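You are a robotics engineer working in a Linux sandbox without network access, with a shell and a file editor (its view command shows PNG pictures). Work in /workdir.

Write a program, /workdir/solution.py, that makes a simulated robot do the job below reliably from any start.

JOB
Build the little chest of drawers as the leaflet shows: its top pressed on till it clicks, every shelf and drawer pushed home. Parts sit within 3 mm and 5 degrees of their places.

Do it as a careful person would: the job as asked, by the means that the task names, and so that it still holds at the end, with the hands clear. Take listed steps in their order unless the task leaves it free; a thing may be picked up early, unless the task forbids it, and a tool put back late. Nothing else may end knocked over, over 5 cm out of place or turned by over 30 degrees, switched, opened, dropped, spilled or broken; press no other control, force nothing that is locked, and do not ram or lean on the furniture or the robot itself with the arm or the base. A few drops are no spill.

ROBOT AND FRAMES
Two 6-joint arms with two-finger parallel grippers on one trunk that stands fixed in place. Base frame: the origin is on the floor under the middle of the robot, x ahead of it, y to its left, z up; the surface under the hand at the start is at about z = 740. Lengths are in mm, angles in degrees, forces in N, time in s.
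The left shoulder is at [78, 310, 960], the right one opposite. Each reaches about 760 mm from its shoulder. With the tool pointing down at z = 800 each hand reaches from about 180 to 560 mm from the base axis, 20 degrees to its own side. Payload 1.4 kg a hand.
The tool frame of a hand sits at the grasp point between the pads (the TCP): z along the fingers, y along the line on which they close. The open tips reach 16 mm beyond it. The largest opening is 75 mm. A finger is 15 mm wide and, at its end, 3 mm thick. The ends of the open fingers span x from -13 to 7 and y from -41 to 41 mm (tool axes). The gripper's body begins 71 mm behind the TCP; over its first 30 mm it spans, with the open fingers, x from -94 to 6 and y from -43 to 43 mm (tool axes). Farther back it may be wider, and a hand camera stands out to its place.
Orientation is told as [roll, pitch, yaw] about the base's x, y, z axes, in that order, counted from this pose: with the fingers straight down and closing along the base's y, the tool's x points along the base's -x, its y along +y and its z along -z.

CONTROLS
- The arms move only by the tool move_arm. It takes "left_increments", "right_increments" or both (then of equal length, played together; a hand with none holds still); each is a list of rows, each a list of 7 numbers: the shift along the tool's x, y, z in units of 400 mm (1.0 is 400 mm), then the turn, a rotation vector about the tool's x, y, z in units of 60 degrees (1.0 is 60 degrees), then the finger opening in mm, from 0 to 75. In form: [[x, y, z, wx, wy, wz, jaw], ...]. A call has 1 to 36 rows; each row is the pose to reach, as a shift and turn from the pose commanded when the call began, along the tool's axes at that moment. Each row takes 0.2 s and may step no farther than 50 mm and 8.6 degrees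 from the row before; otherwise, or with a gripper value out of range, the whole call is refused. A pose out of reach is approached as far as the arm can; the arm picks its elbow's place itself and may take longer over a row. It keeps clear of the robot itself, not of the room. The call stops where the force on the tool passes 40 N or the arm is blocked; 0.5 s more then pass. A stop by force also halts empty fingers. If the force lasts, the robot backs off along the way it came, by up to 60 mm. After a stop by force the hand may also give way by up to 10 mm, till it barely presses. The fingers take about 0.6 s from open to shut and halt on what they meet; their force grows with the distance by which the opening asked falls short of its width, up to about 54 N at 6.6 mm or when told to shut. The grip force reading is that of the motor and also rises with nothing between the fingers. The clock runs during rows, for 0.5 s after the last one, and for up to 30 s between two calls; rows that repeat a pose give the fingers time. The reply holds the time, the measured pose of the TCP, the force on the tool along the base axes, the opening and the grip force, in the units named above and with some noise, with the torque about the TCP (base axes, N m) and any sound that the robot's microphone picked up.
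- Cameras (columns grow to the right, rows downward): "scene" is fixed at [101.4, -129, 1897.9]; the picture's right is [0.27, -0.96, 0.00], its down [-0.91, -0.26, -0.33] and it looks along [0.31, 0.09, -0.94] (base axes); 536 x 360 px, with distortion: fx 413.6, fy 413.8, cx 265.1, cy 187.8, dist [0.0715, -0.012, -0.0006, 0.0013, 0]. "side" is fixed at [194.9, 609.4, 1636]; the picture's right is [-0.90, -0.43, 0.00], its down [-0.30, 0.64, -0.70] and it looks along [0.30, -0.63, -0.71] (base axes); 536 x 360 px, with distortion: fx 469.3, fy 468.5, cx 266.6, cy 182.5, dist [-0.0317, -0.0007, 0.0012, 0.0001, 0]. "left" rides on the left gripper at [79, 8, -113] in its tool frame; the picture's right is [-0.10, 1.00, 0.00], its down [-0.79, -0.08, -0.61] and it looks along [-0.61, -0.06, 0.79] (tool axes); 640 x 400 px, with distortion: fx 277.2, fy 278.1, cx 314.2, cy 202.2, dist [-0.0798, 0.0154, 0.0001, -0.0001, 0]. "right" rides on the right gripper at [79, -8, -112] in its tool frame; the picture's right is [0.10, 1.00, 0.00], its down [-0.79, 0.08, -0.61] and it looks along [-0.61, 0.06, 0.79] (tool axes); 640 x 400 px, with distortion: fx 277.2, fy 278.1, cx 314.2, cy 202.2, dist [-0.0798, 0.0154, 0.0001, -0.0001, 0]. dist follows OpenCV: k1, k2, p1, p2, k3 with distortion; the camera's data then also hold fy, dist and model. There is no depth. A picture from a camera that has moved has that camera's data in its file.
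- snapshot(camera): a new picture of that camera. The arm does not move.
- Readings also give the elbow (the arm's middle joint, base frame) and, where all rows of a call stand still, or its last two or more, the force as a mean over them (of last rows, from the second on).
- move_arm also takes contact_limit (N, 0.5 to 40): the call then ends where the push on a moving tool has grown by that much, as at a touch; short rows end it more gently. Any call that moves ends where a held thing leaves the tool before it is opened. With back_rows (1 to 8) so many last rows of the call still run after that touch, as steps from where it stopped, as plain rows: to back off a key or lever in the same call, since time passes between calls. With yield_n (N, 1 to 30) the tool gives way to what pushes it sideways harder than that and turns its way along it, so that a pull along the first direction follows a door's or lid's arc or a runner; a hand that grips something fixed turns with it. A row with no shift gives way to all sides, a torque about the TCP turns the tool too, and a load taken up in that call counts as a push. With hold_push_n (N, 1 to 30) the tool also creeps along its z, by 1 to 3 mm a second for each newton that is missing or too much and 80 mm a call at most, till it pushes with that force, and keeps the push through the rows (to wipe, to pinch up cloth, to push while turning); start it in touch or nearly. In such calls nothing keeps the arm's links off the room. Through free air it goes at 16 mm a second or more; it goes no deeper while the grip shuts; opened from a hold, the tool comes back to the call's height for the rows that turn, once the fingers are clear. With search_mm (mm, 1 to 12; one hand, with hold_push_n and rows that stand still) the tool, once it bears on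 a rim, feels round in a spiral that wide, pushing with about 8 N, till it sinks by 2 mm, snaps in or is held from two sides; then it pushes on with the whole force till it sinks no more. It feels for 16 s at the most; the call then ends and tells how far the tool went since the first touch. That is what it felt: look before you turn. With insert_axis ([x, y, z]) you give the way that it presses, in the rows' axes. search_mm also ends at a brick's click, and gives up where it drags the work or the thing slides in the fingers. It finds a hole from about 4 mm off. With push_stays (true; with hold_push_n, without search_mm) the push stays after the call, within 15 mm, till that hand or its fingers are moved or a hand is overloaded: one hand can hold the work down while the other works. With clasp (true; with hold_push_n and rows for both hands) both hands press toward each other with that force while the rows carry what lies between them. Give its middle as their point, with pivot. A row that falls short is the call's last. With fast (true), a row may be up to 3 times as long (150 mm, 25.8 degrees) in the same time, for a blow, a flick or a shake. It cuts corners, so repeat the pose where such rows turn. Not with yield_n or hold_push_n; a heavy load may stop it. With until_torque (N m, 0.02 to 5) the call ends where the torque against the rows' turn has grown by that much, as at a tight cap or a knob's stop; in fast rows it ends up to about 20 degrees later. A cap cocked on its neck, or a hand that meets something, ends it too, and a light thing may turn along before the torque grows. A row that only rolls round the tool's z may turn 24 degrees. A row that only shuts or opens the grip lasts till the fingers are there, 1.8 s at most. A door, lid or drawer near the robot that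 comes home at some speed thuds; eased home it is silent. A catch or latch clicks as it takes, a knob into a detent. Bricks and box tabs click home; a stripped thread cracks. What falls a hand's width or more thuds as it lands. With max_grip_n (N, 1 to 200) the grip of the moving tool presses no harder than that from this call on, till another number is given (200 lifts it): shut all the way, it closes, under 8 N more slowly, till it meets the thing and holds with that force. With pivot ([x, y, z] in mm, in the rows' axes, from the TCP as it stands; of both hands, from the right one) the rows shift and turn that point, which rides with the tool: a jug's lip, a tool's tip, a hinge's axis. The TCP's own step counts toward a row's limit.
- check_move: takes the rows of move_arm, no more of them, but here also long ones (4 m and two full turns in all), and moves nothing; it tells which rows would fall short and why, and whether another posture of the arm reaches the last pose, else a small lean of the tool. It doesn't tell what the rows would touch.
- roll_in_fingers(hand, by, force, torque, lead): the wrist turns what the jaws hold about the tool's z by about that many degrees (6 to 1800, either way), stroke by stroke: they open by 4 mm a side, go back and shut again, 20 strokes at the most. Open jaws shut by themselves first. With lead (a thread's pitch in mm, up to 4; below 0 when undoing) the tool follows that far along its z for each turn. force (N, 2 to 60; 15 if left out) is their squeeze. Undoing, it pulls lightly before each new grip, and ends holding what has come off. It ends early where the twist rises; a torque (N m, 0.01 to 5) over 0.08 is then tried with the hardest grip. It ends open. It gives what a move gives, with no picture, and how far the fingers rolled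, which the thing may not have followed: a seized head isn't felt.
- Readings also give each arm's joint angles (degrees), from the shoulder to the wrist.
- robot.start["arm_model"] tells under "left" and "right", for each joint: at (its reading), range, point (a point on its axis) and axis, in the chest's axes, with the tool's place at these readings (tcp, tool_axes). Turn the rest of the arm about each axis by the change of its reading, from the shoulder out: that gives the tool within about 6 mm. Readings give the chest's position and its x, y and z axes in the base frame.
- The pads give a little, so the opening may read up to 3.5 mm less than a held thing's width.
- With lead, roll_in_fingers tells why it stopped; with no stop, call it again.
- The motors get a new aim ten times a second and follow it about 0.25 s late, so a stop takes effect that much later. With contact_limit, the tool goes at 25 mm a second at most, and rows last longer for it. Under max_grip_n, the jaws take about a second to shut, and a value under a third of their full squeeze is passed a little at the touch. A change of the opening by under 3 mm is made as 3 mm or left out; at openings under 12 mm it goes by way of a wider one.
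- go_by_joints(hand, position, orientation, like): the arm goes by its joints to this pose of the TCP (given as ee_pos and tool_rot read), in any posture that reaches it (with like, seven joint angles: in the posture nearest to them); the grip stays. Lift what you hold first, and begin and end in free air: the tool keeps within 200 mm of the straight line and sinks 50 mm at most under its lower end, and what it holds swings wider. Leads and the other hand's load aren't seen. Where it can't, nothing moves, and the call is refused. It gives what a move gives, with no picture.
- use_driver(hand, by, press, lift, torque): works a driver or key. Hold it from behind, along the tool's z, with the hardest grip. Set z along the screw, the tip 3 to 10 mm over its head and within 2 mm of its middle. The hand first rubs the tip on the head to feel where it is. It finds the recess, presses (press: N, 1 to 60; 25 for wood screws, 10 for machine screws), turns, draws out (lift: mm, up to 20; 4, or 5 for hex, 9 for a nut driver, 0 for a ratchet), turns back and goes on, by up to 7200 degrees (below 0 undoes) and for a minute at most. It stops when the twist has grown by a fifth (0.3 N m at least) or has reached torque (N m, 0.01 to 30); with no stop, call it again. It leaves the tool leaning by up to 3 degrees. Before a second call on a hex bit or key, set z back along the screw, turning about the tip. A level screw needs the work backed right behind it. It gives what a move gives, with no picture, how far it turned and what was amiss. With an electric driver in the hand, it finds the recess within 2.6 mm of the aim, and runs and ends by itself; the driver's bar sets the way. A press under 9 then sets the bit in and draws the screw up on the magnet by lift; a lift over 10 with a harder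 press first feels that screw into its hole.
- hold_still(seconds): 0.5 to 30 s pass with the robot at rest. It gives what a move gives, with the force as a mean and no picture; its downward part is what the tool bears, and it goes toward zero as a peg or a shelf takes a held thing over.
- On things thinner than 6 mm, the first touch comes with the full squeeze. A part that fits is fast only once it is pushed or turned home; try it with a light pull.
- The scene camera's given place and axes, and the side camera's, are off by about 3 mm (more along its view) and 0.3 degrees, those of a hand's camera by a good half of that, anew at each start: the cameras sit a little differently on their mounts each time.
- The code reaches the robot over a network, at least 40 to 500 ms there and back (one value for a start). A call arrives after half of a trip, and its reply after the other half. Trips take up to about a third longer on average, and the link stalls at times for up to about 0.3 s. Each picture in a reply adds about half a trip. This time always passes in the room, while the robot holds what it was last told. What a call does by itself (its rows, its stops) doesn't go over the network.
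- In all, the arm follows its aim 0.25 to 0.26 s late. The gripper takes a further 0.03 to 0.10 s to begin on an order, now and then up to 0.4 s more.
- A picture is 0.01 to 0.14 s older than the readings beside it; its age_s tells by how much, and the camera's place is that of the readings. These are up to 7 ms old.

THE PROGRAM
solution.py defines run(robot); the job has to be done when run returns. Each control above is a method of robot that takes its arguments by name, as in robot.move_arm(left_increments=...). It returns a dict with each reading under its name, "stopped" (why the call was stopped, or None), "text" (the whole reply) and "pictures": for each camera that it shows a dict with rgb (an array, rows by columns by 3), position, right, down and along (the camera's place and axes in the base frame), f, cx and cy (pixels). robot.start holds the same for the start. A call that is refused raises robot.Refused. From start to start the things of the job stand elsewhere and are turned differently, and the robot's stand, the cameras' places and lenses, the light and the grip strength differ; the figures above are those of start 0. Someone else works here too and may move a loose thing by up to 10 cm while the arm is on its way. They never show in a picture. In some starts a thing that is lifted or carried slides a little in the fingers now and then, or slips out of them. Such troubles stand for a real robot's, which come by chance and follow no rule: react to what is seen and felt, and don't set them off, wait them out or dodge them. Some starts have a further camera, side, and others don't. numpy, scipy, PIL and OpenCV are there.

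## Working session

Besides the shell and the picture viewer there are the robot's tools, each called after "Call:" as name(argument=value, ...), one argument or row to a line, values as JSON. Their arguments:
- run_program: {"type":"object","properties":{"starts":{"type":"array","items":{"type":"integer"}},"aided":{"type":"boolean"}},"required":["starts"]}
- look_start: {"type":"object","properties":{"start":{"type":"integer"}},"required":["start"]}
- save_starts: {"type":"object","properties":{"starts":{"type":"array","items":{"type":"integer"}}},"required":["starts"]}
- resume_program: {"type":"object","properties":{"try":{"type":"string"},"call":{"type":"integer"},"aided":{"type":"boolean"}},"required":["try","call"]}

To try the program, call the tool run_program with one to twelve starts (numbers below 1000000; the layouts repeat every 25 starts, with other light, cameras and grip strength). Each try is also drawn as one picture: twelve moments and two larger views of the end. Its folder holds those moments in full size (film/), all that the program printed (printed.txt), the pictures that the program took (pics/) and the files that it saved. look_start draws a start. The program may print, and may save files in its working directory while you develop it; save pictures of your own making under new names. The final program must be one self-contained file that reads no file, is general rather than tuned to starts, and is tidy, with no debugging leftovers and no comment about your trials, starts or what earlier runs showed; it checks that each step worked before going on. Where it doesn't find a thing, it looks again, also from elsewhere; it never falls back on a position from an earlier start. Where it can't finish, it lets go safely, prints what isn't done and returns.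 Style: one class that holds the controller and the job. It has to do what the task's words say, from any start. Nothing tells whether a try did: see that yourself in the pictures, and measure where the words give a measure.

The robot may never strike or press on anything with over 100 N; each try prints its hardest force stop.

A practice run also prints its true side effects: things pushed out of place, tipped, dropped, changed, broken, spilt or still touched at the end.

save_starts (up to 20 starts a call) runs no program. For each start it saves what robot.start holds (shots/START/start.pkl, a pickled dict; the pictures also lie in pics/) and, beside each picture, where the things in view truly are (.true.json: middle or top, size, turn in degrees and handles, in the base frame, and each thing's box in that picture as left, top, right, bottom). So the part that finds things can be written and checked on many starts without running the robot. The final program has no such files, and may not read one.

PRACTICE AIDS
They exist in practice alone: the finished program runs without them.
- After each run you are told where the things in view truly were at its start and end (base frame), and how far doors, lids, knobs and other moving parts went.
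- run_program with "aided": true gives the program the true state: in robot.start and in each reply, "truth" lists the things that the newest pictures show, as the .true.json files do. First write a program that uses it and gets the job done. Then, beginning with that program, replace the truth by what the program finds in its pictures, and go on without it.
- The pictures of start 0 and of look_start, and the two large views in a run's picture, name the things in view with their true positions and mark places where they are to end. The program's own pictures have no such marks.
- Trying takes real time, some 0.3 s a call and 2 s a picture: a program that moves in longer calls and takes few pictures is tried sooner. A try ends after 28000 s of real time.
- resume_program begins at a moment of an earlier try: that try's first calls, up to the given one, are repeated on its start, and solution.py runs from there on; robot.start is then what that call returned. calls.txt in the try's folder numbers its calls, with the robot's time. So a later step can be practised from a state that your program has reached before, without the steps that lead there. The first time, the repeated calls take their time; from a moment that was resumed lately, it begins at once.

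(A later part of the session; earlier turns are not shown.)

```bash
cd /workdir && cat s/d_seeing.py
```

```text
    # ------------------------------------------------------------ the filter

    def add_state(self, spread):
        first = len(self.covariance)
        self.covariance = np.pad(self.covariance, (0, len(spread)))
        self.covariance[first:, first:] = np.diag(np.square(spread))
        return slice(first, first + len(spread))

    def add_thing(self, kind, colour="wood"):
        thing = SimpleNamespace(kind=kind, colour=colour, shape=SHAPES[kind], parent=None, local=np.eye(4),
                                block=self.add_state(np.zeros(6)), known=False, firm=False, guided=False, fallen=False,
                                shown=0, support=0, knob=0)
        self.things.append(thing)
        return thing

    def place(self, node):
        """The pose of a thing, a tool or the fixed camera in the base frame."""
        if node is None:
            return np.eye(4)
        return self.tool(node) if hasattr(node, "hand") else self.place(node.parent) @ node.local

    def sensitivity(self, node):
        """How the filter's states move a thing or tool, as a twist in the base frame."""
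        result = np.zeros((6, len(self.covariance)))
        if hasattr(node, "hand"):
            _, points, axes = forward(node, node.joints + joint_errors(node, node.joints))
            turns = adjoint(base_error(node)) @ np.c_[np.cross(points, axes), axes].T
            result[:, node.block] = np.c_[adjoint(pose(place=node.lines[0, :3, 0]))[:, :5], turns,
                                          turns * gravity_torques(node, node.joints), turns * node.backlash, turns,
                                          np.zeros((6, 6))]
        elif node is not None:
            result[:, node.block] = adjoint(self.place(node))
            result += self.sensitivity(node.parent)
        return result

    def camera(self, name):
        """The true pose of a camera and its sensitivity."""
        if name == "scene":
            return self.place(self.scene), self.sensitivity(self.scene)
        arm = self.arms[HANDS.index(name)]
        frame, effect = self.tool(arm) @ arm.mount @ twisted(arm.errors[MOUNT]), self.sensitivity(arm)
        effect[:, arm.block][:, MOUNT] = adjoint(frame)
        return frame, effect

    def shift(self, change):
        for arm in self.arms:
            arm.errors = arm.errors + change[arm.block]
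        for node in (self.scene, *self.things):
            node.local = node.local @ twisted(change[node.block])

    def belief(self):
        return ([arm.errors.copy() for arm in self.arms], [node.local for node in (self.scene, *self.things)],
                self.covariance.copy(), [(thing.shown, thing.support) for thing in self.things])

    def restore(self, belief):
        for arm, errors in zip(self.arms, belief[0]):
            arm.errors = errors.copy()
        for node, local in zip((self.scene, *self.things), belief[1]):
            node.local = local
        self.covariance = belief[2].copy()
        for thing, marks in zip(self.things, belief[3]):
            thing.shown, thing.support = marks

    def loosen(self, thing, shift, turn, axes=np.eye(4)):
        """Allows that a thing has moved by about so many mm and degrees, along axes given in its own frame."""
        spread = adjoint(axes) * np.r_[np.ones(3) * shift, np.ones(3) * turn * DEG]
        self.covariance[thing.block, thing.block] += spread @ spread.T

    def let_move(self, thing, shift, turn):
        """A held thing may slide in the plane of the pads, any other one on its support."""
        if holder(thing):
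            self.loosen(thing, shift * np.array([1, .1, 1]), turn * np.array([.2, 1, .2]), inv(thing.local))
        else:
            self.loosen(thing, shift * np.array([1, 1, .05]), turn * np.array([.05, .05, 1]),
                        pose(self.place(thing)[:3, :3].T))

    def put(self, thing, parent, local, shift, turn):
        thing.parent, thing.local, thing.known, thing.guided = parent, local, not thing.fallen, False
        self.covariance[thing.block] = self.covariance[:, thing.block] = 0
        self.loosen(thing, shift, turn)

    def doubt(self, frame, effect):
        """The spread in mm of points around a frame."""
        local = adjoint(inv(frame)) @ effect * np.array([1, 1, 1, 60, 60, 60])[:, None]
        return np.sqrt(np.trace(local @ self.covariance @ local.T))

    # ------------------------------------------------------------ seeing

    def tracked(self):
        return [thing for thing in self.things if thing.known and getattr(thing.parent, "known", True)]

    def solids(self, view, without=None):
        """Shape, pose and margin of all that can hide something."""
        found = [(thing.shape, self.place(thing), -.03) for thing in self.tracked() if thing is not without]
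        found.append((STAND, np.eye(4), 3))
        for arm in self.arms:
            tool = self.tool(arm)
            found += [(HAND_BODY, tool, 2), *[(FINGER, tool @ frame, 1.5) for frame in finger_frames(arm.gap)]]
            if view.name != arm.hand:
                found += [(LINK, at(*centre), 0) for centre in self.arm_balls(arm, arm.joints)[:6]]
        return found

    def unhidden(self, eye, points, solids):
        rays, clear = points.reshape(-1, 3) - eye, np.ones(points[..., 0].size, bool)
        ends = 1 - .3 / np.linalg.norm(rays, axis=1)
        for shape, frame, margin in solids:
            clear[clear] = first_hit(shape, apply(inv(frame), eye), rays[clear] @ frame[:3, :3], margin) > ends[clear]
        return clear.reshape(points.shape[:-1])

    def stretches(self, view, group):
        """Short visible stretches of the things' edges, and how the states move them across the picture."""
        camera, camera_effect = self.camera(view.name)
        edges = np.vstack([apply(inv(camera) @ self.place(thing), thing.shape.edges) for thing in group])
        owners = np.repeat(np.arange(len(group)), [len(thing.shape.edges) for thing in group])
        length = np.minimum(np.linalg.norm(np.diff(pixels(view, edges), axis=1)[:, 0], axis=1) / 9, 50)
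        counts = np.where(length > .4, np.maximum(length.round(), 1), 0).astype(int)
        edge = np.repeat(np.arange(len(edges)), counts)
        rank = np.arange(len(edge)) - np.repeat(np.cumsum(counts) - counts, counts)
        share = (rank[:, None] + (.12, .88)) / counts[edge, None]
        depth = np.maximum(edges[edge, :, 2], 40)
        share = (share * depth[:, :1] / (share * depth[:, :1] + (1 - share) * depth[:, 1:]))[..., None]
        ends = edges[edge, :1] * (1 - share) + edges[edge, 1:] * share
        seen = in_picture(view, ends).all(1)
        seen[seen] = self.unhidden(camera[:3, 3], apply(camera, ends[seen]), self.solids(view)).all(1)
        edge, ends = edge[seen], ends[seen]
        uv, middle = pixels(view, ends), ends.mean(1)
        normal = unit(uv[:, 1] - uv[:, 0]) @ [[0, 1], [-1, 0]]
        nudged = pixels(view, middle[:, None] + .05 * camera[:3, :3]) - pixels(view, middle)[:, None]
        slope = (nudged * normal[:, None]).sum(2) / .05
        rows = np.c_[slope, np.cross(apply(camera, middle), slope)]
        effect = np.zeros((len(edge), len(self.covariance)))
        variance = (.35 ** 2 + .2 ** 2 * (slope ** 2).sum(1)) * np.maximum(np.bincount(edge)[edge] / 3, 1)
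        for number, thing in enumerate(group):
            mine = owners[edge] == number
            effect[mine] = rows[mine] @ (self.sensitivity(thing) - camera_effect)
            if getattr(thing.parent, "hand", None) == view.name:
                variance[mine] *= 3  # the same view again and again
        return SimpleNamespace(uv=uv, owner=owners[edge], effect=effect, variance=variance)

    def update(self, view, group):
        """Fits a group of things to a picture. Gives the share of edges that fit, or None if too few show."""
        factor = root(self.covariance)
        total, spread = np.zeros(len(factor)), 1.3
        seen = self.stretches(view, group)
        while len(seen.uv) >= 10:
            effect = seen.effect @ factor
            wander = spread * np.percentile(np.linalg.norm(effect, axis=1), 80)
            if wander < 1.2:
                break
            squares, ways = np.linalg.eigh(effect.T @ effect / len(effect))
            ways = ways.T[-int(np.clip((spread ** 2 * squares > .25).sum(), 1, 7)):]
            contrast = edge_profiles(view, seen.uv, int(min(3 * wander + 3, 50)))
            step = best_shift(contrast, effect @ ways.T, spread, np.clip(wander / 5, .5, 3), self.random) @ ways
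            self.shift(factor @ step)
            total, spread = total + step, spread * .3
            seen = self.stretches(view, group)
        for reach in (3, 2):
            if reach == 2:
                seen = self.stretches(view, group)
            if len(seen.uv) < 10:
                return None
            effect, step = seen.effect @ factor, np.zeros(len(factor))
            offsets, trust = nearest_peaks(edge_profiles(view, seen.uv, reach), reach)
            for scale in (.5, .35, .3, .3):
                weights = trust / (1 + ((offsets - effect @ step) / (scale * reach)) ** 2) ** 2 / seen.variance
                information = np.eye(len(factor)) + effect.T @ (effect * weights[:, None])
                step = np.linalg.solve(information, effect.T @ (weights * offsets) - total)
            self.shift(factor @ step)
            total = total + step
        self.covariance = factor @ np.linalg.solve(information, factor.T)
        fits = trust * np.exp(-(offsets - effect @ step) ** 2)
        for number, thing in enumerate(group):
            mine = seen.owner == number
            thing.shown, thing.support = mine.sum(), fits[mine].sum() / max(mine.sum(), 1)
        return fits.mean()

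    def fit(self, view, group, enough=.35, tries=2):
        """Keeps the best of a few updates if enough edges bear it out. Either way each thing is marked with its support."""
        for thing in group:
            thing.shown = thing.support = 0
        before, results = self.belief(), []
        for _ in range(tries):
            self.restore(before)
            support = self.update(view, group)
            if support is not None:
                results.append((support, self.belief()))
            if support is None or support > enough + .2:
                break
        support, after = max(results, key=lambda result: result[0], default=(0, before))
        self.restore(after if support > enough else (*before[:3], after[3]))
        return support > enough

    def snapshot(self, name):
        view = make_view(name, self.robot.snapshot(camera=name)["pictures"][name])
        if name in HANDS:
            arm = self.arms[HANDS.index(name)]
            self.sense(arm, view.given @ inv(arm.mount), arm.joints)
        return view

    def family(self, thing):
        return [thing] + [other for other in self.things if other.parent is thing and other.known]

    def look(self, arm):
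        """Takes a picture and fits first the things that are known best, then the others one by one."""
        view, known = self.snapshot(arm.hand), self.tracked()
        for thing in self.things:
            thing.shown = thing.support = 0
        limit = max(1.5, self.doubt(*self.camera(arm.hand)))
        for thing in known:
            if holder(thing):
                self.let_move(thing, .2, .25)
            elif thing is not self.board:
                self.loosen(thing, .04, .03)
            thing.firm = self.doubt(self.place(thing), self.sensitivity(thing) - self.sensitivity(thing.parent)) < limit
        firm = [thing for thing in known if thing.firm and getattr(thing.parent, "firm", True)]
        view.trusted = self.fit(view, firm, tries=2 + 2 * (limit > 8)) or limit < 4
        if view.trusted:
            self.check_board(view)
            for thing in known:
                if not thing.firm:
                    self.fit(view, [thing] + [child for child in self.family(thing) if child.firm and child is not thing])
            for thing in known:
                if thing is not self.board and not hasattr(thing.parent, "kind") and not thing.guided:
                    self.check(view, thing)
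                if thing.kind == "drawer" and thing.known and thing.parent is not self.plinth and not thing.guided:
                    self.find_opening(view, thing)
                    self.find_knob(view, thing)
        return view

    def colours(self, view, thing, points):
        """The colours at the visible ones of these points of a thing."""
        camera = self.camera(view.name)[0]
        points = apply(self.place(thing), points)
        local = apply(inv(camera), points)
        seen = in_picture(view, local) & self.unhidden(camera[:3, 3], points, self.solids(view))
        return sample(view.rgb, pixels(view, local[None]))[0, seen]

    def agreement(self, thing):
        """How many stretches of edge the last fit showed of a thing and its parts, and the share that fitted."""
        shown = sum(member.shown for member in self.family(thing))
        return shown, sum(member.shown * member.support for member in self.family(thing)) / max(shown, 1)

    def check_board(self, view):
        """The other poses count from the board's, so it is moved only if it fits clearly better elsewhere."""
        shown, support = self.agreement(self.board)
        if shown > 100 and support < .45:
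            before = self.belief()
            self.let_move(self.board, 5, .4)
            if not self.fit(view, self.family(self.board), support + .1, 3):
                self.restore(before)

    def check(self, view, thing):
        """Follows a thing that fits badly: first near its old place, then farther off, then tilted or slid in the fingers."""
        shown, support = self.agreement(thing)
        camera, frame = self.camera(view.name)[0], self.place(thing)
        if holder(thing):
            across = abs(unit(frame[:3, 3] - camera[:3, 3]) @ self.tool(thing.parent)[:3, 1])
            in_sight = thing.kind in FACE_HEIGHT or across > .4
        else:
            in_sight = shown > 60 if len(self.family(thing)) > 1 else from_above(camera, frame[:3, 3])
        if shown <= 20 or support >= .5 or not in_sight or any(other.fallen for other in self.things):
            return
        before, results = self.belief(), []
        doubtful = support < .4 if holder(thing) else thing.kind == "drawer" and shown > 50
        for scale, anyhow in ((1, False), (3, False), (1, True))[:2 + doubtful if holder(thing) or shown > 35 else 1]:
            if anyhow and holder(thing):
                thing.local = inv(self.tool(thing.parent)) @ self.slid_pose(thing, view)
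            elif anyhow:
                self.loosen(thing, 2, 8)
            self.let_move(thing, 3 * scale, 2.5 * scale)
            if self.fit(view, self.family(thing), max(support + .15, .5 if holder(thing) else .55 if anyhow else .42), 3):
                results.append((np.prod(self.agreement(thing)), self.belief()))
            self.restore(before)
            if results and (support >= .4 or not holder(thing)):
                break
        fitting, belief = max(results, key=lambda result: result[0], default=(0, before))
        if fitting > 1.2 * shown * support + 5:
            self.restore(belief)
        elif support < .25 and not holder(thing):
            thing.known = False
            self.search(view, thing)

    def find_opening(self, view, drawer):
        """An overturned drawer fits by its outline either way, so its frame is turned over if clearly more edges then fit."""
        if drawer.shown > 40 and not drawer.parent and drawer.local[2, 2] < .7:
            before, needed = self.belief(), drawer.shown * (drawer.support - .3) + 6
            self.put(drawer, None, drawer.local @ about(middle("drawer"), roll=180), 1, 1)
            if not self.fit(view, [drawer], .5) or drawer.shown * (drawer.support - .3) < needed:
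                self.restore(before)

    def find_knob(self, view, drawer):
        """Weighs at which end of a drawer the knob's outline shows, and turns the drawer's frame to suit."""
        camera, frame = self.camera(view.name)[0], self.place(drawer)
        solids = self.solids(view, drawer) + [(DRAWER_BOX, frame, 0)]
        for sign in (1, -1) * int(drawer.shown > 25 and drawer.support > .4):
            points = apply(frame, KNOB * (sign, 1, 1))
            local = apply(inv(camera), points)
            if in_picture(view, local).all():
                uv = pixels(view, local)
                hull = ConvexHull(uv).vertices
                ring = np.c_[hull, np.roll(hull, -1)]
                ring = ring[self.unhidden(camera[:3, 3], points[ring], solids).all(1)]
                if len(ring) >= 7:
                    drawer.knob += sign * outline_evidence(view, uv[ring], np.ptp(uv, axis=0).max())
        if drawer.knob < 0:
            self.put(drawer, drawer.parent, drawer.local @ at(yaw=180), (1, 1, .5), 1)
        drawer.knob = min(abs(drawer.knob), 3)

    def candidates(self, view, kind, colour, centre, span, level, yaws, step=2.):
        """Likely poses of a part that stands on this level, found in a plan view of its upper face."""
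        camera = self.camera(view.name)[0]
        xs, ys = (np.arange(c - s, c + s, step) for c, s in zip(centre, span))
        grid = np.stack(np.meshgrid(xs, ys, [level + FACE_HEIGHT[kind]], indexing="ij"), -1)[:, :, 0]
        local = apply(inv(camera), grid)
        solids = [] if kind == "board" else self.solids(view)
        clear = self.unhidden(camera[:3, 3], grid[::3, ::3] - (0, 0, 1), solids).repeat(3, 0).repeat(3, 1)
        valid = in_picture(view, local) & clear[:len(xs), :len(ys)] & from_above(camera, grid, .45)
        uv = pixels(view, local)
        tensor = cv2.GaussianBlur(edge_tensor(sample(view.channels, uv)), None, .8)
        maps = (np.dstack([tensor, colour_match(sample(view.rgb, uv), colour)]) * valid[..., None]).astype(np.float32)
        scores = []
        for yaw in yaws:
            template, (high, wide) = face_template(kind, yaw, step)
            padded = np.pad(maps, ((high, high), (wide, wide), (0, 0)))
            scores.append(cv2.matchTemplate(padded, template, cv2.TM_CCORR))
        scores, found = np.array(scores), []
        for _ in range(5):
            k, i, j = np.unravel_index(scores.argmax(), scores.shape)
            found.append((scores[k, i, j], at(xs[i], ys[j], level, yaws[k])))
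            scores[:, max(i - 5, 0):i + 6, max(j - 5, 0):j + 6] = -1
        return found

    def guesses(self, view, thing):
        """Level poses that a lost thing may have: near its last place or, if new or told by its colour, anywhere."""
        last = thing.local
        if thing is self.plinth and len(self.family(thing)) > 1:
            shifts = sorted(product(range(-100, 101, 25), repeat=2), key=np.linalg.norm)[:57]
            marked = self.top if self.top.parent is thing else thing
            seat = np.eye(4) if marked is thing else marked.local
            found = self.candidates(view, marked.kind, marked.colour, last[:2, 3], (200, 200),
                                    BOARD_TOP + seat[2, 3], heading(last) + np.arange(-88, 90, 4))
            return [(frame @ inv(seat), 3) for _, frame in found] + [(last @ at(*shift), 9) for shift in shifts]
        if thing.kind not in FACE_HEIGHT:
            return [(last, 3), (last, 8)]
        regions = [(last[:2, 3], (200, 200), last[2, 3])] * seen_before(thing)
        if thing.kind == "drawer" or not regions:
            regions.append((self.board.local[:2, 3], (260, 540), BOARD_TOP + RAIL_HEIGHT * (thing.kind == "shelf")))
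        found = [guess for region in regions
                 for guess in self.candidates(view, thing.kind, thing.colour, *region, np.arange(-90, 90, 4))]
        return [(last, 2)] * seen_before(thing) + [
            (frame, 2.5) for score, frame in found if score > .5 and not self.overlaps(thing, frame)
            and self.clearance(SKINS[thing.kind], frame[None], self.things, 9)[0] > 0]

    def search(self, view, thing):
        """Looks for a lost thing that stands level, or for a drawer also tilted."""
        if thing.fallen:
            return False
        before, results = self.belief(), []
        for frame, spread in self.guesses(view, thing):
            self.put(thing, None, frame, .3, .2)
            self.let_move(thing, spread, min(spread, 6))
            fitted = self.fit(view, self.family(thing), .5 if thing.kind == "drawer" and view.name in HANDS else .42)
            if not fitted and thing.kind == "drawer" and thing.support > .25:
                self.loosen(thing, 2, 8)
                fitted = self.fit(view, [thing], .58, 3)
            if fitted and self.handle_agrees(view, thing):
                shown, support = self.agreement(thing)
                if shown > 15 * min(len(self.family(thing)), 4):
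                    results.append((support, self.belief()))
            thing.known = False
            self.restore(before)
        if results:
            self.restore(max(results, key=lambda result: result[0])[1])
            thing.known, thing.knob = True, 0
            self.loosen(thing, 1, 1)
            self.let_move(thing, 2, 2)
            if thing.kind == "drawer":
                self.find_knob(view, thing)
        return thing.known

    def handle_agrees(self, view, thing):
        """The top and the plinth look alike but for the top's dark handle."""
        if thing.kind not in HANDLE_SPOTS or len(self.family(thing)) > 1:
            return True
        height = FACE_HEIGHT[thing.kind]
        handle = self.colours(view, thing, HANDLE_SPOTS[thing.kind])
        face = self.colours(view, thing, box(-55, 55, -45, 45, height, height))
        return min(len(handle), len(face)) > 3 and (handle[:, 1].mean() < .85 * face[:, 1].mean()) == (thing is self.top)

    def overlaps(self, thing, frame):
        points = apply(frame, self.random.uniform(thing.shape.low, thing.shape.high, (60, 3)))
        for other in self.things:
            if other.known and other is not thing and other is not self.board and other.parent is not thing:
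                local = apply(inv(self.place(other)), points)
                if ((local > other.shape.low) & (local < other.shape.high)).all(1).mean() > .15:
                    return True
        return False

    def search_all(self, view):
        missed = set()
        for thing in self.things:
            if not (thing.known or thing.fallen or (thing.kind, thing.colour) in missed or self.search(view, thing)):
                missed.add((thing.kind, thing.colour))

    def with_clues(self, view, thing):
        """Adds to a view its edges and a thing's colour where the other things don't explain them, and their depth."""
        view.camera = camera = self.camera(view.name)[0]
        grid = np.stack(np.meshgrid(*[np.arange(.5, size, 2) for size in view.size]), -1)
        flat = cv2.undistortPoints(((grid - view.centre) / view.focal).reshape(-1, 1, 2), np.eye(3), view.dist)
        rays = np.c_[flat[:, 0], np.ones(len(flat))] @ camera[:3, :3].T
        depths = np.array([np.full(len(rays), 5000.)] + [
            first_hit(shape, apply(inv(frame), camera[:3, 3]), rays @ frame[:3, :3], margin)
            for shape, frame, margin in self.solids(view, thing)])
        surfaces = 2 * depths.argmin(0) + (camera[2, 3] + depths.min(0) * rays[:, 2] > BOARD_TOP + 5)
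        depth, surfaces = (image.reshape(grid.shape[:2]).repeat(2, 0).repeat(2, 1) for image in (depths.min(0), surfaces))
        colour = colour_match(view.rgb, thing.colour) if thing.colour else np.zeros(depth.shape)
        alike = np.isin(surfaces, [surface for surface in np.unique(surfaces) if (colour[surfaces == surface] > 0).mean() > .6])
        colour[(cv2.dilate((alike | (surfaces < 2)).astype(np.uint8), np.ones((5, 5))) > 0) & (colour > 0)] = 0
        ends = self.stretches(view, [other for other in self.tracked() if other is not thing]).uv
        fresh = np.ones(depth.shape, np.uint8)
        cv2.polylines(fresh, (ends + .2 * (ends - ends[:, ::-1])).round().astype(np.int32), False, 0, 3)
        view.clues = np.dstack([edge_tensor(view.channels) * fresh[..., None], colour, depth]).astype(np.float32)
        return view

    def climb(self, kind, views, frames, vary):
        """The pose that the views bear out best. Guesses at a part's middle climb side by side; the worst drop out."""
        broods = frames[:, None]
        for blur, kept in zip(np.geomspace(7, .7, 16), np.geomspace(len(frames) / 60, 4, 16).astype(int)):
            scores = sum(evidence(kind, broods.reshape(-1, 4, 4), view, blur) for view in views).reshape(broods.shape[:2])
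            best = broods[np.arange(len(broods)), scores.argmax(1)][np.argsort(-scores.max(1))[:kept]]
            broods = vary(best.repeat(min(len(frames) // 4 // kept, 200), 0), blur).reshape(kept, -1, 4, 4)
            broods[:, 0] = best
        return best[0] @ at(*-middle(kind))

    def slid_pose(self, thing, view):
        """Where a view shows a held thing that may have slid and swung between the pads."""
        pads, centre = self.tool(thing.parent) @ at(z=8), at(*middle(thing.kind))
        start = self.place(thing) @ centre

        def vary(frames, size):
            moved = pads @ jostled(inv(pads) @ frames, (1.2 * size, 0, 1.2 * size), (0, size, 0), self.random)
            slides = np.linalg.norm(np.linalg.solve(moved, pads[:, 3]) - inv(start) @ pads[:, 3], axis=1)
            return np.where(slides[:, None, None] < 65, moved, frames)

        swung = pads @ jostled(np.array([np.eye(4)] * 6000), (20, 0, 20), (0, 45, 0), self.random)
        frames = vary(swung @ inv(pads) @ start, 5)
        gripped = np.linalg.solve(frames @ inv(centre), pads[:, 3])[:, :3]
        beyond = np.maximum(thing.shape.low - gripped, gripped - thing.shape.high).max(1)
        return self.climb(thing.kind, [self.with_clues(view, thing)], frames[np.argsort(beyond)[:3000]], vary)

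    def fallen_pose(self, thing, views, centre):
        """Where the views show a thing that lies anyhow on the others, around a centre."""
        above = np.r_[centre, 1e5]
        rays = np.c_[np.array(list(product(range(-300, 301, 3), repeat=2))), np.full(201 ** 2, BOARD_TOP - 9 - 1e5)]
        shares = np.min([first_hit(other.shape, apply(inv(self.place(other)), above), rays @ self.place(other)[:3, :3], -1)
                         for other in self.tracked()], 0, initial=1)
        ground = (1e5 + shares * rays[:, 2] + 1).reshape(201, 201)

        def vary(frames, size):
            frames = jostled(frames, 1.2 * size, 1.5 * min(size, 15), self.random)
            frames[::5] = frames[::5] @ FLIPS[self.random.integers(4, size=len(frames[::5]))]
            if size > 1.6:
                points = (SKINS[thing.kind] - middle(thing.kind)) @ frames[:, :3, :3].transpose(0, 2, 1)
                cells = np.clip((points[..., :2] + frames[:, None, :2, 3] - centre) / 3 + 100.5, 0, 200).astype(int)
                frames[:, 2, 3] = (ground[cells[..., 0], cells[..., 1]] - points[..., 2]).max(1)
            return frames

        frames = np.array([at(*centre, yaw=yaw) for yaw in range(0, 360, 3)] * 100)
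        frames = frames @ RESTS[self.random.choice(6, len(frames), p=(.35, .15, .15, .15, .1, .1))]
        frames[::4] = pose(thing.local[:3, :3], np.r_[centre, 0])
        return self.climb(thing.kind, views, vary(frames, 50), vary)

    def find_board(self):
        """Finds the parts board and what lies on it in the fixed camera's picture."""
        view = self.snapshot("scene")
        self.covariance[self.scene.block, self.scene.block] *= 1e-4
        before, results = self.belief(), []
        kit = [self.board, *self.uprights, self.back]
        for score, frame in self.candidates(view, "board", "brown", (450, -150), (400, 750), BOARD_TOP,
                                            np.arange(-15, 16, 1.5), 4.):
            self.restore(before)
            self.put(self.board, None, frame, (6, 6, 0), (0, 0, 1))
            for thing in kit[1:]:
                self.put(thing, self.board, RACK_SLOTS[thing.kind], 0, 0)
            self.fit(view, kit, 0)
            results.append((score + self.board.support + np.mean([thing.support for thing in self.uprights]), self.belief()))
        self.restore(max(results, key=lambda result: result[0])[1])
        if self.board.support < .3:
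            raise RuntimeError("the parts board was not found")
        self.put(self.board, None, self.board.local, 0, 0)
        self.loosen(self.scene, 1, .1)
        for thing in self.uprights:
            self.loosen(thing, .3, .3)
        self.loosen(self.back, (.5, 1.5, .5), (.5, 3, .5))
        self.search_all(view)
```

```bash
cd /workdir && cat s/a_geometry.py
```

```text
"""Builds the little chest of drawers with two arms, guided by the cameras on the hands.

One Kalman filter holds the pose of every part and the errors of both arms. Each picture updates
it by fitting the edges of the parts' models. Lengths are in mm. A part's frame has x toward the
back of the chest, y to the left and z up. A twist is (shift, rotation vector).
"""
from functools import cache
from itertools import product
from types import SimpleNamespace

import cv2
import numpy as np
from scipy.ndimage import gaussian_filter1d
from scipy.sparse.csgraph import dijkstra
from scipy.spatial import ConvexHull
from scipy.spatial.transform import Rotation

DEG = np.pi / 180
HANDS = ("left", "right")


# ---------------------------------------------------------------- poses

def pose(turn=np.eye(3), place=(0, 0, 0)):
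    result = np.eye(4)
    result[:3, :3], result[:3, 3] = turn, place
    return result


def at(x=0, y=0, z=0, yaw=0, pitch=0, roll=0):
    return pose(Rotation.from_euler("xyz", [roll, pitch, yaw], degrees=True).as_matrix(), (x, y, z))


def tool_at(x, y, z, yaw=0, lean=0, roll=0):
    """Tool pose with the fingers down, then leaning forward by lean."""
    return at(x, y, z, yaw, -lean, roll) @ np.diag([-1., 1, -1, 1])


def about(point, x=0, y=0, z=0, **angles):
    """A turn about a point, and a shift."""
    return at(*np.add(point, (x, y, z)), **angles) @ at(*np.negative(point))


def inv(frame):
    return pose(frame[:3, :3].T, -frame[:3, :3].T @ frame[:3, 3])


def apply(frame, points):
    return np.asarray(points, float) @ frame[:3, :3].T + frame[:3, 3]


def twisted(twist):
    return pose(cv2.Rodrigues(np.asarray(twist[3:], float))[0], twist[:3])


def rotvec(turn):
    return Rotation.from_matrix(turn).as_rotvec()


def skew(v):
    return np.array([[0, -v[2], v[1]], [v[2], 0, -v[0]], [-v[1], v[0], 0]])


def adjoint(frame):
    turn = frame[:3, :3]
    return np.block([[turn, skew(frame[:3, 3]) @ turn], [np.zeros((3, 3)), turn]])


def unit(v):
    return v / np.maximum(np.linalg.norm(v, axis=-1, keepdims=True), 1e-9)


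def wrap(angle):
    return (angle + 180) % 360 - 180


def heading(frame):
    return np.arctan2(frame[1, 0], frame[0, 0]) / DEG


def apart(a, b):
    """Distance in mm and angle in degrees between two poses."""
    return np.linalg.norm(a[:3, 3] - b[:3, 3]), np.linalg.norm(rotvec(a[:3, :3].T @ b[:3, :3])) / DEG


def between(a, b, share):
    turn = rotvec(a[:3, :3].T @ b[:3, :3])
    return pose(a[:3, :3] @ cv2.Rodrigues(turn * share)[0], a[:3, 3] + share * (b[:3, 3] - a[:3, 3]))


def eased(count):
    """Shares of a way, for rows that start and end gently."""
    shares = np.arange(1, count + 1) / count
    return shares - np.sin(2 * np.pi * shares) / (8 * np.pi)


def jostled(frames, shift, turn, random):
    """Each pose shifted and turned at random, by about so many mm and degrees along the base's axes."""
    result, size = frames.copy(), random.uniform(.3, 1.3, (len(frames), 1))
    turns = Rotation.from_rotvec(size * random.normal(0, turn, (len(frames), 3)), degrees=True)
    result[:, :3, :3] = turns.as_matrix() @ frames[:, :3, :3]
    result[:, :3, 3] += size * random.normal(0, shift, (len(frames), 3))
    return result


def root(covariance):
    values, vectors = np.linalg.eigh(covariance)
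    return vectors * np.sqrt(np.maximum(values, 0))


# ---------------------------------------------------------------- shapes

def box(x0, x1, y0, y1, z0, z1):
    return np.array(list(product((x0, x1), (y0, y1), (z0, z1))), float)


def make_shape(pieces, plain=()):
    """A union of convex pieces. The plain pieces hide things but give no edges to fit."""
    planes, lines = [], []
    for number, corners in enumerate([*pieces, *plain]):
        faces = np.unique(ConvexHull(corners).equations.round(6), axis=0)
        planes.append(faces)
        touch = np.abs(corners @ faces[:, :3].T + faces[:, 3]) < 1e-3
        if number < len(pieces):
            lines += [(corners[i], corners[j]) for i in range(len(corners)) for j in range(i)
                      if (touch[i] & touch[j]).sum() >= 2]
    most = max(map(len, planes))
    corners = np.vstack([*pieces, *plain])
    shape = SimpleNamespace(low=corners.min(0), high=corners.max(0), corners=corners,
                            planes=np.array([np.vstack([f] + [f[:1]] * (most - len(f))) for f in planes]))
    shape.edges = outer_edges(shape, lines)
    return shape


def outside(shape, points):
    """How far points lie outside a shape (a lower bound); below zero inside it."""
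    normals = shape.planes[..., :3].reshape(-1, 3)
    depth = (points @ normals.T).reshape(points.shape[:-1] + shape.planes.shape[:2]) + shape.planes[..., 3]
    return depth.max(-1).min(-1)


def outer_edges(shape, lines):
    """Of the pieces' edges, the stretches that are creases of the whole shape."""
    angles = (np.arange(24) + .37) * np.pi / 12
    found = {}
    for a, b in lines:
        along = unit(b - a)
        along = along * np.sign(along[np.argmax(np.abs(along))])
        foot = a - (a @ along) * along
        across = unit(np.cross(along, np.eye(3)[np.argmin(np.abs(along))]))
        ring = .2 * (np.outer(np.cos(angles), across) + np.outer(np.sin(angles), np.cross(along, across)))
        cuts = np.unique(np.clip(shape.corners @ along, *sorted((a @ along, b @ along))).round(3))
        filled = (outside(shape, foot + ((cuts[1:] + cuts[:-1]) / 2)[:, None, None] * along + ring) < 0).sum(1)
        spans = found.setdefault(tuple(np.r_[along, foot].round(2)), (along, foot, []))[2]
        spans += [(s, e) for s, e, count in zip(cuts, cuts[1:], filled) if count % 12]
    edges = []
    for along, foot, spans in found.values():
        joined = []
        for start, end in sorted(spans):
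            if joined and start < joined[-1][1] + .01:
                joined[-1][1] = max(end, joined[-1][1])
            else:
                joined.append([start, end])
        edges += [(foot + s * along, foot + e * along) for s, e in joined if e - s > 2.4]
    return np.array(edges).reshape(-1, 2, 3)


def first_hit(shape, origin, rays, grow):
    """Where each ray origin + t * ray enters the shape; infinite where it misses."""
    result = np.full(len(rays), np.inf)
    with np.errstate(divide="ignore", invalid="ignore"):
        t0, t1 = (shape.low - grow - origin) / rays, (shape.high + grow - origin) / rays
        near = np.flatnonzero(np.minimum(t0, t1).max(1) < np.maximum(t0, t1).min(1))
        if len(near):
            normals = shape.planes[..., :3]
            slope = (rays[near] @ normals.reshape(-1, 3).T).reshape(len(near), *normals.shape[:2])
            t = -(normals @ origin + shape.planes[..., 3] - grow) / slope
            enter, leave = np.where(slope < 0, t, -np.inf).max(2), np.where(slope >= 0, t, np.inf).min(2)
            result[near] = np.where((enter < leave) & (leave > 0), enter, np.inf).min(1)
    return result


# ---------------------------------------------------------------- the kit

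PITCH = 66.          # from the divider's middle to a side's
PLINTH_HEIGHT = 24.
PANEL_HEIGHT = 130.6  # between the shoulders
GROOVES = (39.2, 84.7)
GROOVE_WIDTH, GROOVE_DEPTH = 7.2, 3.8
BACK_GROOVE = (58., 65.2)
BOARD_TOP = 749.
RACK_HEIGHT, RAIL_HEIGHT = 22., 9.


def mortised(half_x, z0, z1):
    ys = [-84, *[y + side * 6.4 for y in (-PITCH, 0, PITCH) for side in (-1, 1)], 84]
    webs = [box(-32.5, 32.5, y0, y1, z0, z1) for y0, y1 in zip(ys[::2], ys[1::2])]
    return [box(-half_x, -32.5, -84, 84, z0, z1), box(32.5, half_x, -84, 84, z0, z1), *webs]


def panel(left, right):
    """An upright, its origin at the lower shoulder; left and right tell which faces have grooves."""
    thick = (-5.75, 5.75)  # as the rounded edges look
    thin = (thick[0] + GROOVE_DEPTH * right, thick[1] - GROOVE_DEPTH * left)
    zs = [0, *[z + w for z in GROOVES for w in (0, GROOVE_WIDTH)], PANEL_HEIGHT]
    pieces = [box(-57.8, BACK_GROOVE[0], *(thin if i % 2 else thick), zs[i], zs[i + 1]) for i in range(5)]
    if left != right:
        pieces += [box(*BACK_GROOVE, *thin, 0, PANEL_HEIGHT), box(BACK_GROOVE[1], 69.8, *thick, 0, PANEL_HEIGHT)]
    top = PANEL_HEIGHT + 12.8
    return pieces + [np.vstack([box(-32, 32, *thick, -17, 0), box(-30, 30, -4, 4, -20, -20)[::2]]),
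                     np.vstack([box(-32, 32, *thick, PANEL_HEIGHT, top - 6.5), box(-29, 29, -3, 3, top, top)[::2]])]


def peg(x0, x1, radius, z):
    return np.array([(x, radius * np.cos(a), z + radius * np.sin(a))
                     for x in (x0, x1) for a in np.arange(8) * np.pi / 4])


SHAPES = {
    "board": make_shape([box(-170, 170, -440, 440, -9, 0), box(12.3, 160, 271.5, 436.5, 0, RACK_HEIGHT),
                         *[box(x - 5, x + 5, 105, 436.5, 0, RAIL_HEIGHT) for x in (-125, -55)]]),
    "plinth": make_shape([*mortised(74, 3, PLINTH_HEIGHT), box(-74, 74, -84, 84, 0, 3)]),
    "top": make_shape([*mortised(70, 0, 12), box(-7.8, 7.8, -47, 47, 31.5, 43.4),
                       *[box(-7, 7, y - 5, y + 5, 12, 31.5) for y in (-36, 36)]]),
    "left side": make_shape(panel(False, True)),
    "divider": make_shape(panel(True, True)),
    "right side": make_shape(panel(True, False)),
    "back": make_shape([box(-3, 3, -63.1, 63.1, .3, 129.6)]),
    "shelf": make_shape([box(-58, 58, -30, 30, 0, 6)]),
    "drawer": make_shape([box(-57.3, 57.3, -26, 26, 0, 4), *[box(-57.3, 57.3, *y, 4, 38) for y in ((-26, -22.5), (22.5, 26))],
                          box(-57.3, -50.3, -22.5, 22.5, 4, 38), box(53.2, 57.3, -22.5, 22.5, 4, 38)],
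                         [peg(-65, -57, 4, 19), peg(-73, -65, 8, 19)]),
}
DRAWER_BOX = make_shape([], [box(-57, 57, -26, 26, 0, 38)])
KNOB = np.array([(x, 8 * np.cos(a), 19 + 8 * np.sin(a)) for x in (-72.5, -65.5) for a in np.arange(12) * np.pi / 6])
# Beside the board the hands keep out of the leaflet behind it and the boxes to its right.
SURROUNDINGS = make_shape([], [np.vstack([box(205, 600, -300, 380, -9, -9), box(340, 600, -300, 380, 380, 380)]),
                               box(-300, 400, -900, -580, -9, 70)])
RACK_SLOTS = {"right side": at(85, 290, RACK_HEIGHT), "divider": at(85, 334, RACK_HEIGHT),
              "left side": at(85, 378, RACK_HEIGHT), "back": at(85, 417, 6, 90)}
WEIGHTS = {"plinth": 3.5, "top": 1.9, "left side": 1.4, "right side": 1.4, "divider": 1.25, "back": .65, "shelf": .25,
           "drawer": .45}
HANDLE_SPOTS = {"plinth": box(-4, 4, -33, 33, PLINTH_HEIGHT, PLINTH_HEIGHT), "top": box(-3, 3, -33, 33, 43.4, 43.4)}
UPRIGHTS = ("right side", "divider", "left side")
FACING = {"top": -70, "shelf": -20, "back": 90}  # the headings at which these symmetric parts are best regarded
FACE_HEIGHT = {"board": 0, "plinth": PLINTH_HEIGHT, "top": 12, "shelf": 6, "drawer": 38}

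# Places over the board (x, y, z, yaw, lean, roll) from which each hand looks at it.
TOURS = {
    "left": [(-150, 280, 250, -5, 10, 0), (-130, 390, 200, -45, 30, 0), (-80, 270, 250, -80, 15, 12),
             (-130, 240, 140, -40, 45, 15), (-160, 170, 160, 30, 20, -12), (-30, 170, 230, -20, 35, -10),
             (-120, 150, 150, -65, 25, -10)],
    "right": [(-140, -100, 250, 10, 10, 0), (-130, -300, 190, 45, 25, 0), (-40, -280, 200, -45, 5, 10),
              (-30, -220, 170, 0, 12, -10), (-140, 0, 160, -45, 12, 0), (-110, 60, 170, 15, 35, 12),
              (-20, -30, 230, 70, 30, -12)],
}


def grips(opening, width, tools, worth=1):
    """Tool poses in a part's frame, the better ones first, with the jaws' opening and the width that they shut on."""
    return [SimpleNamespace(tool=tool, opening=opening, width=width, worth=worth) for tool in tools]


TOP_GRIPS = grips(40, 16, [tool_at(0, 0, 39, yaw, lean) for lean in (15, 25, 35, 45, 0) for yaw in (90, -90)])
PLINTH_GRIPS = grips(60, 53, [tool_at(0, y, PLINTH_HEIGHT + 3, yaw, lean)
                              for lean in (10, 0, 20) for y in (-33, 33) for yaw in (0, 180)])
UPRIGHT_GRIPS = grips(32, 12, [tool_at(-46, 0, 70, 0, lean) for lean in (50, 45, 55)])
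BACK_GRIPS = grips(40, 6, [tool_at(0, -35, 122, 90, lean) for lean in (64, 60, 68)])
# The hand that fits a part, and its grips for that.
FITTING_GRIPS = {"top": ("right", TOP_GRIPS), "back": ("right", BACK_GRIPS),
                 **dict.fromkeys(UPRIGHTS, ("left", UPRIGHT_GRIPS)),
                 "shelf": ("left", grips(74, 60, [tool_at(-55, 0, 13, 0, lean) for lean in (32, 26, 20)])),
                 "drawer": ("left", grips(72, 52, [tool_at(-47, 0, 28, 0, lean) for lean in (42, 35, 28)]))}
MOVING_GRIPS = {
    "top": TOP_GRIPS,
    "back": grips(30, 6, [tool_at(0, 52, 65, -90, lean) for lean in (55, 50, 60)]),
    "shelf": grips(74, 60, [tool_at(x, 0, 14, yaw, lean) for lean in (5, 20) for x in (-10, 0) for yaw in (0, 180)]),
    "drawer": [*grips(72, 52, [at(yaw=yaw) @ tool_at(x, 0, 31, 0, lean)
                               for x in (0, -30, 30) for lean in (10, 25, 40, -5) for yaw in (0, 180)]),
               *grips(28, 3.5, [tool_at(x, y, 35, yaw, lean)
                                for x in (0, -25, 25) for y in (-24.2, 24.2) for lean in (10, 25) for yaw in (0, 180)]),
               *grips(30, 4, [tool_at(55.2, 0, 36, yaw, lean) for lean in (10, 25, 40) for yaw in (90, -90)])],
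}
# Where else a part may be pinched: the axis and width, the jaws' opening, how far the tips reach past, and the points.
PINCHES = {
    "top": [("z", 12, 36, 14, [*product((-58, 58), (-40, 0, 40), [6]), *product((-45, 45), (-72, 72), [6])])],
    "back": [("x", 6, 30, 12, [*product([0], (-52, 52), (12, 65, 118)), (0, 0, 12), (0, 0, 118)])],
    **dict.fromkeys(UPRIGHTS, [("x", 64, 75, 6, [(0, 0, -11), (0, 0, 141)]),
                               ("y", 12, 36, 12, [*product((-44, 44), [0], (16, 65, 114)), (0, 0, 0), (0, 0, 126)])]),
    "shelf": [*[("y", 60, opening, 3.5, [*product((-45, -20, 0, 20, 45), [0], [3])]) for opening in (74, 66)],
              ("z", 6, 30, 12, [(-46, 0, 3), (46, 0, 3), (0, -18, 3), (0, 18, 3)])],
    "drawer": [("y", 52, 72, 10, [*product((-40, 0, 40), [0], (12, 26))]),
               ("z", 38, 60, 14, [*product((-35, 0, 35), (-24, 24), [19])]),
               ("y", 3.5, 28, 8, [*product((-30, 30), (-24.2, 24.2), [30])]),
               ("x", 4, 30, 8, [*product([55.2], (-6, 6), [30])])],
}
# Places on the board where a part may be laid to be gripped anew.
STAGES = {**{kind: [slot] for kind, slot in RACK_SLOTS.items()},
          "top": [at(-90, v, RAIL_HEIGHT + 6, -90) for v in (271, 228, 185, 160)],
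          "shelf": [at(36, v, RACK_HEIGHT) for v in (312, 356, 398)],
          "drawer": [at(u, v, RAIL_HEIGHT, yaw) for u, yaw in ((-90, -35), (-80, -45), (-90, 35), (-90, 145), (-90, 215))
                     for v in range(165, 380, 40)]}
SPARE_PLACES = [at(u, v, 0, yaw) for v in range(260, -380, -60) for u in (-80, 0, 80) for yaw in range(-180, 180, 45)]


def entry(way, standoff, tips, goal, within, fits, sway, stops, wiggle=None):
    """How a part goes into its seat, all in the seat's frame.

    The stops are poses with the rows to each. The part is looked over at a standoff from the first stop,
    and then its first tip is lined up at that stop to within so many mm.
    The part has entered once all tips lie where the goal puts them, but for the mm of fits. A part with a
    wiggle is then fed on as far as the hand has room. Sway and wiggle hold x, y, z and yaw.
    """
    return SimpleNamespace(way=np.array(way, float), standoff=standoff, tips=tips, goal=goal, within=within, fits=fits,
                           sway=sway, stops=stops, wiggle=wiggle)


def back_stop(x, y, z, roll):
    return about((0, 63.5, 0), x, y, z, roll=roll)


def upright_stop(x, z, pitch):
    return about((30, 0, -20), x, 0, z, pitch=pitch)


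def shelf_stop(x, y, yaw):
    return about((58, 30, 3), x, y, yaw=yaw)


def drawer_entry(before, at_edge, after, pitch):
    """The heights lay the drawer against the plinth, the shelf under it or the top."""
    stops = [(-137, -4, before, 1, 1), (-122, -4, before, 1, 5), (-119, -4, at_edge, 1, 4), (-108.5, -4, at_edge, 1, 7),
             (-107, 3, after, 1, 9), (-104, 2.5, after, .4, 7), (-98, 0, 0, 0, 4)]
    return entry((1, 0, 0), (-22, 0, 15), [(57, 0, 0)], at(-98), (3, 1.5, 1.5), (8, 3, 3), (0, 1, 1, 0),
                 [(about((57, 26, 0), x, y, z, yaw=-8 * tilt, pitch=pitch * tilt), rows) for x, y, z, tilt, rows in stops],
                 (0, 0, 0, 0))


# The arms are too soft to hit a slot blindly. So one corner leads, is laid against a wall, and the rest follows.
UPRIGHT_ENTRY = entry((0, 0, -1), (0, 0, 70), [(30, 0, -20), (-30, 0, -20)], at(z=6), (4, 1.3, 2.5), (2.5, 2.5, 11.8),
                      (0, 1.8, 0, .8),
                      [(upright_stop(-12, 24, 5), 1), (upright_stop(-12, 20, 5), 3), (upright_stop(-12, 14.5, 5), 9),
                       (upright_stop(0, 13, 4), 8), (upright_stop(0, 11, 0), 6), (at(-3, 0, 6), 5)])
TOP_ENTRY = entry((0, 0, -1), (0, 0, 22), [(0, 0, 0)], at(), (1.5, 1.5, 3), (2.5, 2.5, 7), (1.5, 1.5, 0, 0),
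                  [(at(z=18), 1), (at(z=13), 3), (at(0, -2, 6), 14), (at(0, -3, -3), 5)])
BACK_ENTRY = entry((0, 0, -1), (0, 0, 22), [(0, 63, 0), (0, -63, 0)], at(-1, 0, 105), (1.2, 2, 3), (5, 4, 12), (2.5, 0, 0, 0),
                   [(back_stop(2.5, -9, 135, -10), 1), (back_stop(2.5, -9, 115, -10), 8), (back_stop(-1.5, -9, 115, -10), 4),
                    (back_stop(-1, -1.5, 115, -10), 12), (back_stop(-1, 2, 113, -5), 8), (at(-.5, 1.5, 111), 6),
                    (at(-.5, -1.5, 109), 10), (at(-1, 0, 105), 6)], (2, 0, 0, 1.2))
SHELF_ENTRY = entry((1, 0, 0), (-22, 0, 10), [(58, 0, 3)], at(-99), (3, 1.5, 1.5), (8, 2.5, 2.5), (0, 0, 2.5, 0),
                    [(shelf_stop(-122, -8, -10), 1), (shelf_stop(-109, -8, -10), 5), (shelf_stop(-108.5, 3, -10), 14),
                     (shelf_stop(-106, 3, -5), 6), (at(-103, 1.5), 8), (at(-99), 3)], (0, 0, 0, 0))
DRAWER_ENTRIES = {"blue": drawer_entry(4, -2, -2, 2), "yellow": drawer_entry(4, 4, -2.5, -8),
                  "red": drawer_entry(-3, 3.5, 2, -4)}
DRAWER_FLOORS = {"blue": 0, "yellow": GROOVES[0] + 6, "red": GROOVES[1] + 6}
BACK_SEAT, TOP_SEAT = at(np.mean(BACK_GROOVE), 0, PLINTH_HEIGHT), at(z=PLINTH_HEIGHT + PANEL_HEIGHT)
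WORK_POSES = {  # in the chest's frame
    "left": [*[tool_at(-46, y, z, 0, 50) for y in (-66, 66) for z in (94, 134)],
             *[tool_at(x, y, z, 0, lean) for x in (-72, -170) for y in (-33, 33) for z, lean in ((48, 62), (122, 72))],
             *[tool_at(x, y, z, 0, 35) for x in (-105, -190) for y in (-33, 33) for z in (52, 144)]],
    "right": [BACK_SEAT @ at(z=22) @ BACK_ENTRY.stops[0][0] @ BACK_GRIPS[0].tool, tool_at(0, 0, 217, 90, 45)],
}


def pusher(kind, seat):
    """The tool's pose, seen from a shelf or drawer, with the fingertips on its front and the hand clear of the top."""
    high = seat[2, 3] > 100
    height = 3 if kind == "shelf" else 9 if high else 25
    return tool_at(-SHAPES[kind].high[0], 0, height, 0, 72 if high else 62) @ at(8, 0, -16)


# The hand in its tool frame; a finger's y counts from its pad.
EYE, GAZE = np.array([79, 0, -113]), np.array([-.31, 0, .95])  # the camera and its freest line of sight
FINGER = make_shape([], [np.array([[8, 0, 15], [-8, 0, 16], [-52, 0, -46], [-92, 0, -68], [12, 0, -75], [8, 3.5, 15],
                                   [-8, 3.5, 16], [7, 14.5, -29], [7, 24, -52], [7, 25, -70], [-60, 25, -70.]])])
FINGER_EDGE = np.vstack([np.linspace((8, 0, 15), (-8, 0, 16), 20), np.linspace((-8, 0, 16), (-20, 0, -1), 20)])
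PALM_BOXES = [(-98, 12, -49, 49, -125, -63), (-82, -6, -38, 38, -215, -125), (-10, 96, -23, 23, -133, -97)]  # with margins
PALM = make_shape([], [box(*sides) for sides in PALM_BOXES])
HAND_BODY = make_shape([], [box(-94, 10, -46, 46, -125, -66), box(-80, -8, -36, 36, -215, -125)])
LINK = make_shape([], [box(-45, 45, -45, 45, -45, 45)])
STAND = make_shape([], [box(-100, 160, -490, 490, 760, 848)])  # the beam that carries the arms


def finger_frames(gap):
    return [at(y=gap / 2), at(y=-gap / 2) @ np.diag([1., -1, 1, 1])]


def skin(shape, spacing):
    """Points spread over the edges and faces of a shape's pieces."""
    a, b = np.triu_indices(len(shape.corners), 1)
    share = np.linspace(0, 1, 25)[:, None, None]
    points = (shape.corners[a] * share + shape.corners[b] * (1 - share)).reshape(-1, 3)
    points = np.vstack([shape.corners, points[np.abs(outside(shape, points)) < .01]])
    _, first = np.unique((points / spacing).round(), axis=0, return_index=True)
    return np.unique(np.vstack([shape.corners, points[first]]), axis=0)


def lattice(sides, spacing):
    return np.array(list(product(*[np.linspace(a, b, int((b - a) / spacing) + 2) for a, b in zip(sides[::2], sides[1::2])])))


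FINGER_SKIN, PALM_SKIN = skin(FINGER, 9), np.vstack([lattice(sides, 14) for sides in PALM_BOXES])
PALM_SKIN = PALM_SKIN[outside(PALM, PALM_SKIN) > -.01]
HAND_RIM = np.vstack([*[apply(frame, skin(FINGER, 30)) for frame in finger_frames(75)],
                      *[lattice(sides, 60) for sides in PALM_BOXES[:2]]])
SKINS = {kind: skin(shape, 25) for kind, shape in SHAPES.items()}
RESTS = np.array([at(), at(roll=180), at(roll=90), at(roll=-90), at(pitch=90), at(pitch=-90)])  # each face down in turn
FLIPS = np.array([at(), at(yaw=180), at(roll=180), at(pitch=180)])


def middle(kind):
    return (SHAPES[kind].edges.min((0, 1)) + SHAPES[kind].edges.max((0, 1))) / 2


def holder(thing):
    return thing.parent if hasattr(thing.parent, "hand") else None


def seen_before(thing):
    return bool(thing.local[2, 3] > 100)


def backed_off(kind, tools, way):
    """Gripping poses, drawn back: upward where the fingers reach down beside a part on the board, else along the fingers."""
    upward = (kind in FACE_HEIGHT) & (np.abs(tools[..., 2, 1]) < .3) & (tools[..., 2, 2] < -.6) & (tools[..., 2, 3] < 840)
    return np.where(upward[..., None, None], at(z=way) @ tools, tools @ at(z=-way))


def hand_points(gap):
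    return np.vstack([apply(frame, FINGER_SKIN) for frame in finger_frames(gap)] + [PALM_SKIN])


def hands_apart(tool, opening, grip):
    """The room between a hand that holds a part and another one that comes for it with a grip."""
    points = np.vstack([apply(inv(tool) @ grip.tool @ at(z=-way), hand_points(grip.opening)) for way in (0, 30)])
    fingers = [outside(FINGER, apply(inv(frame), points)).min() for frame in finger_frames(opening)]
    return min(outside(PALM, points).min(), *fingers)


@cache
def all_grips(kind):
    """The usual grips for moving a part, and pinches from all sides from which the hand has room."""
    found = list(MOVING_GRIPS.get(kind, []))
    for axis, width, opening, past, points in PINCHES[kind]:
        turned = {"x": at(yaw=90), "y": at(), "z": at(roll=90)}[axis]
        swept = np.vstack([hand_points(opening) - (0, 0, way) for way in (0, 15)])
        tools = [at(*point) @ turned @ tool_at(0, 0, 0, yaw, lean) @ at(z=past - 16)
                 for point in points for yaw in (0, 180) for lean in range(-180, 180, 15)]
        found += grips(opening, width, [tool for tool in tools if outside(SHAPES[kind], apply(tool, swept)).min() > 1.5], .4)
    return found
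```

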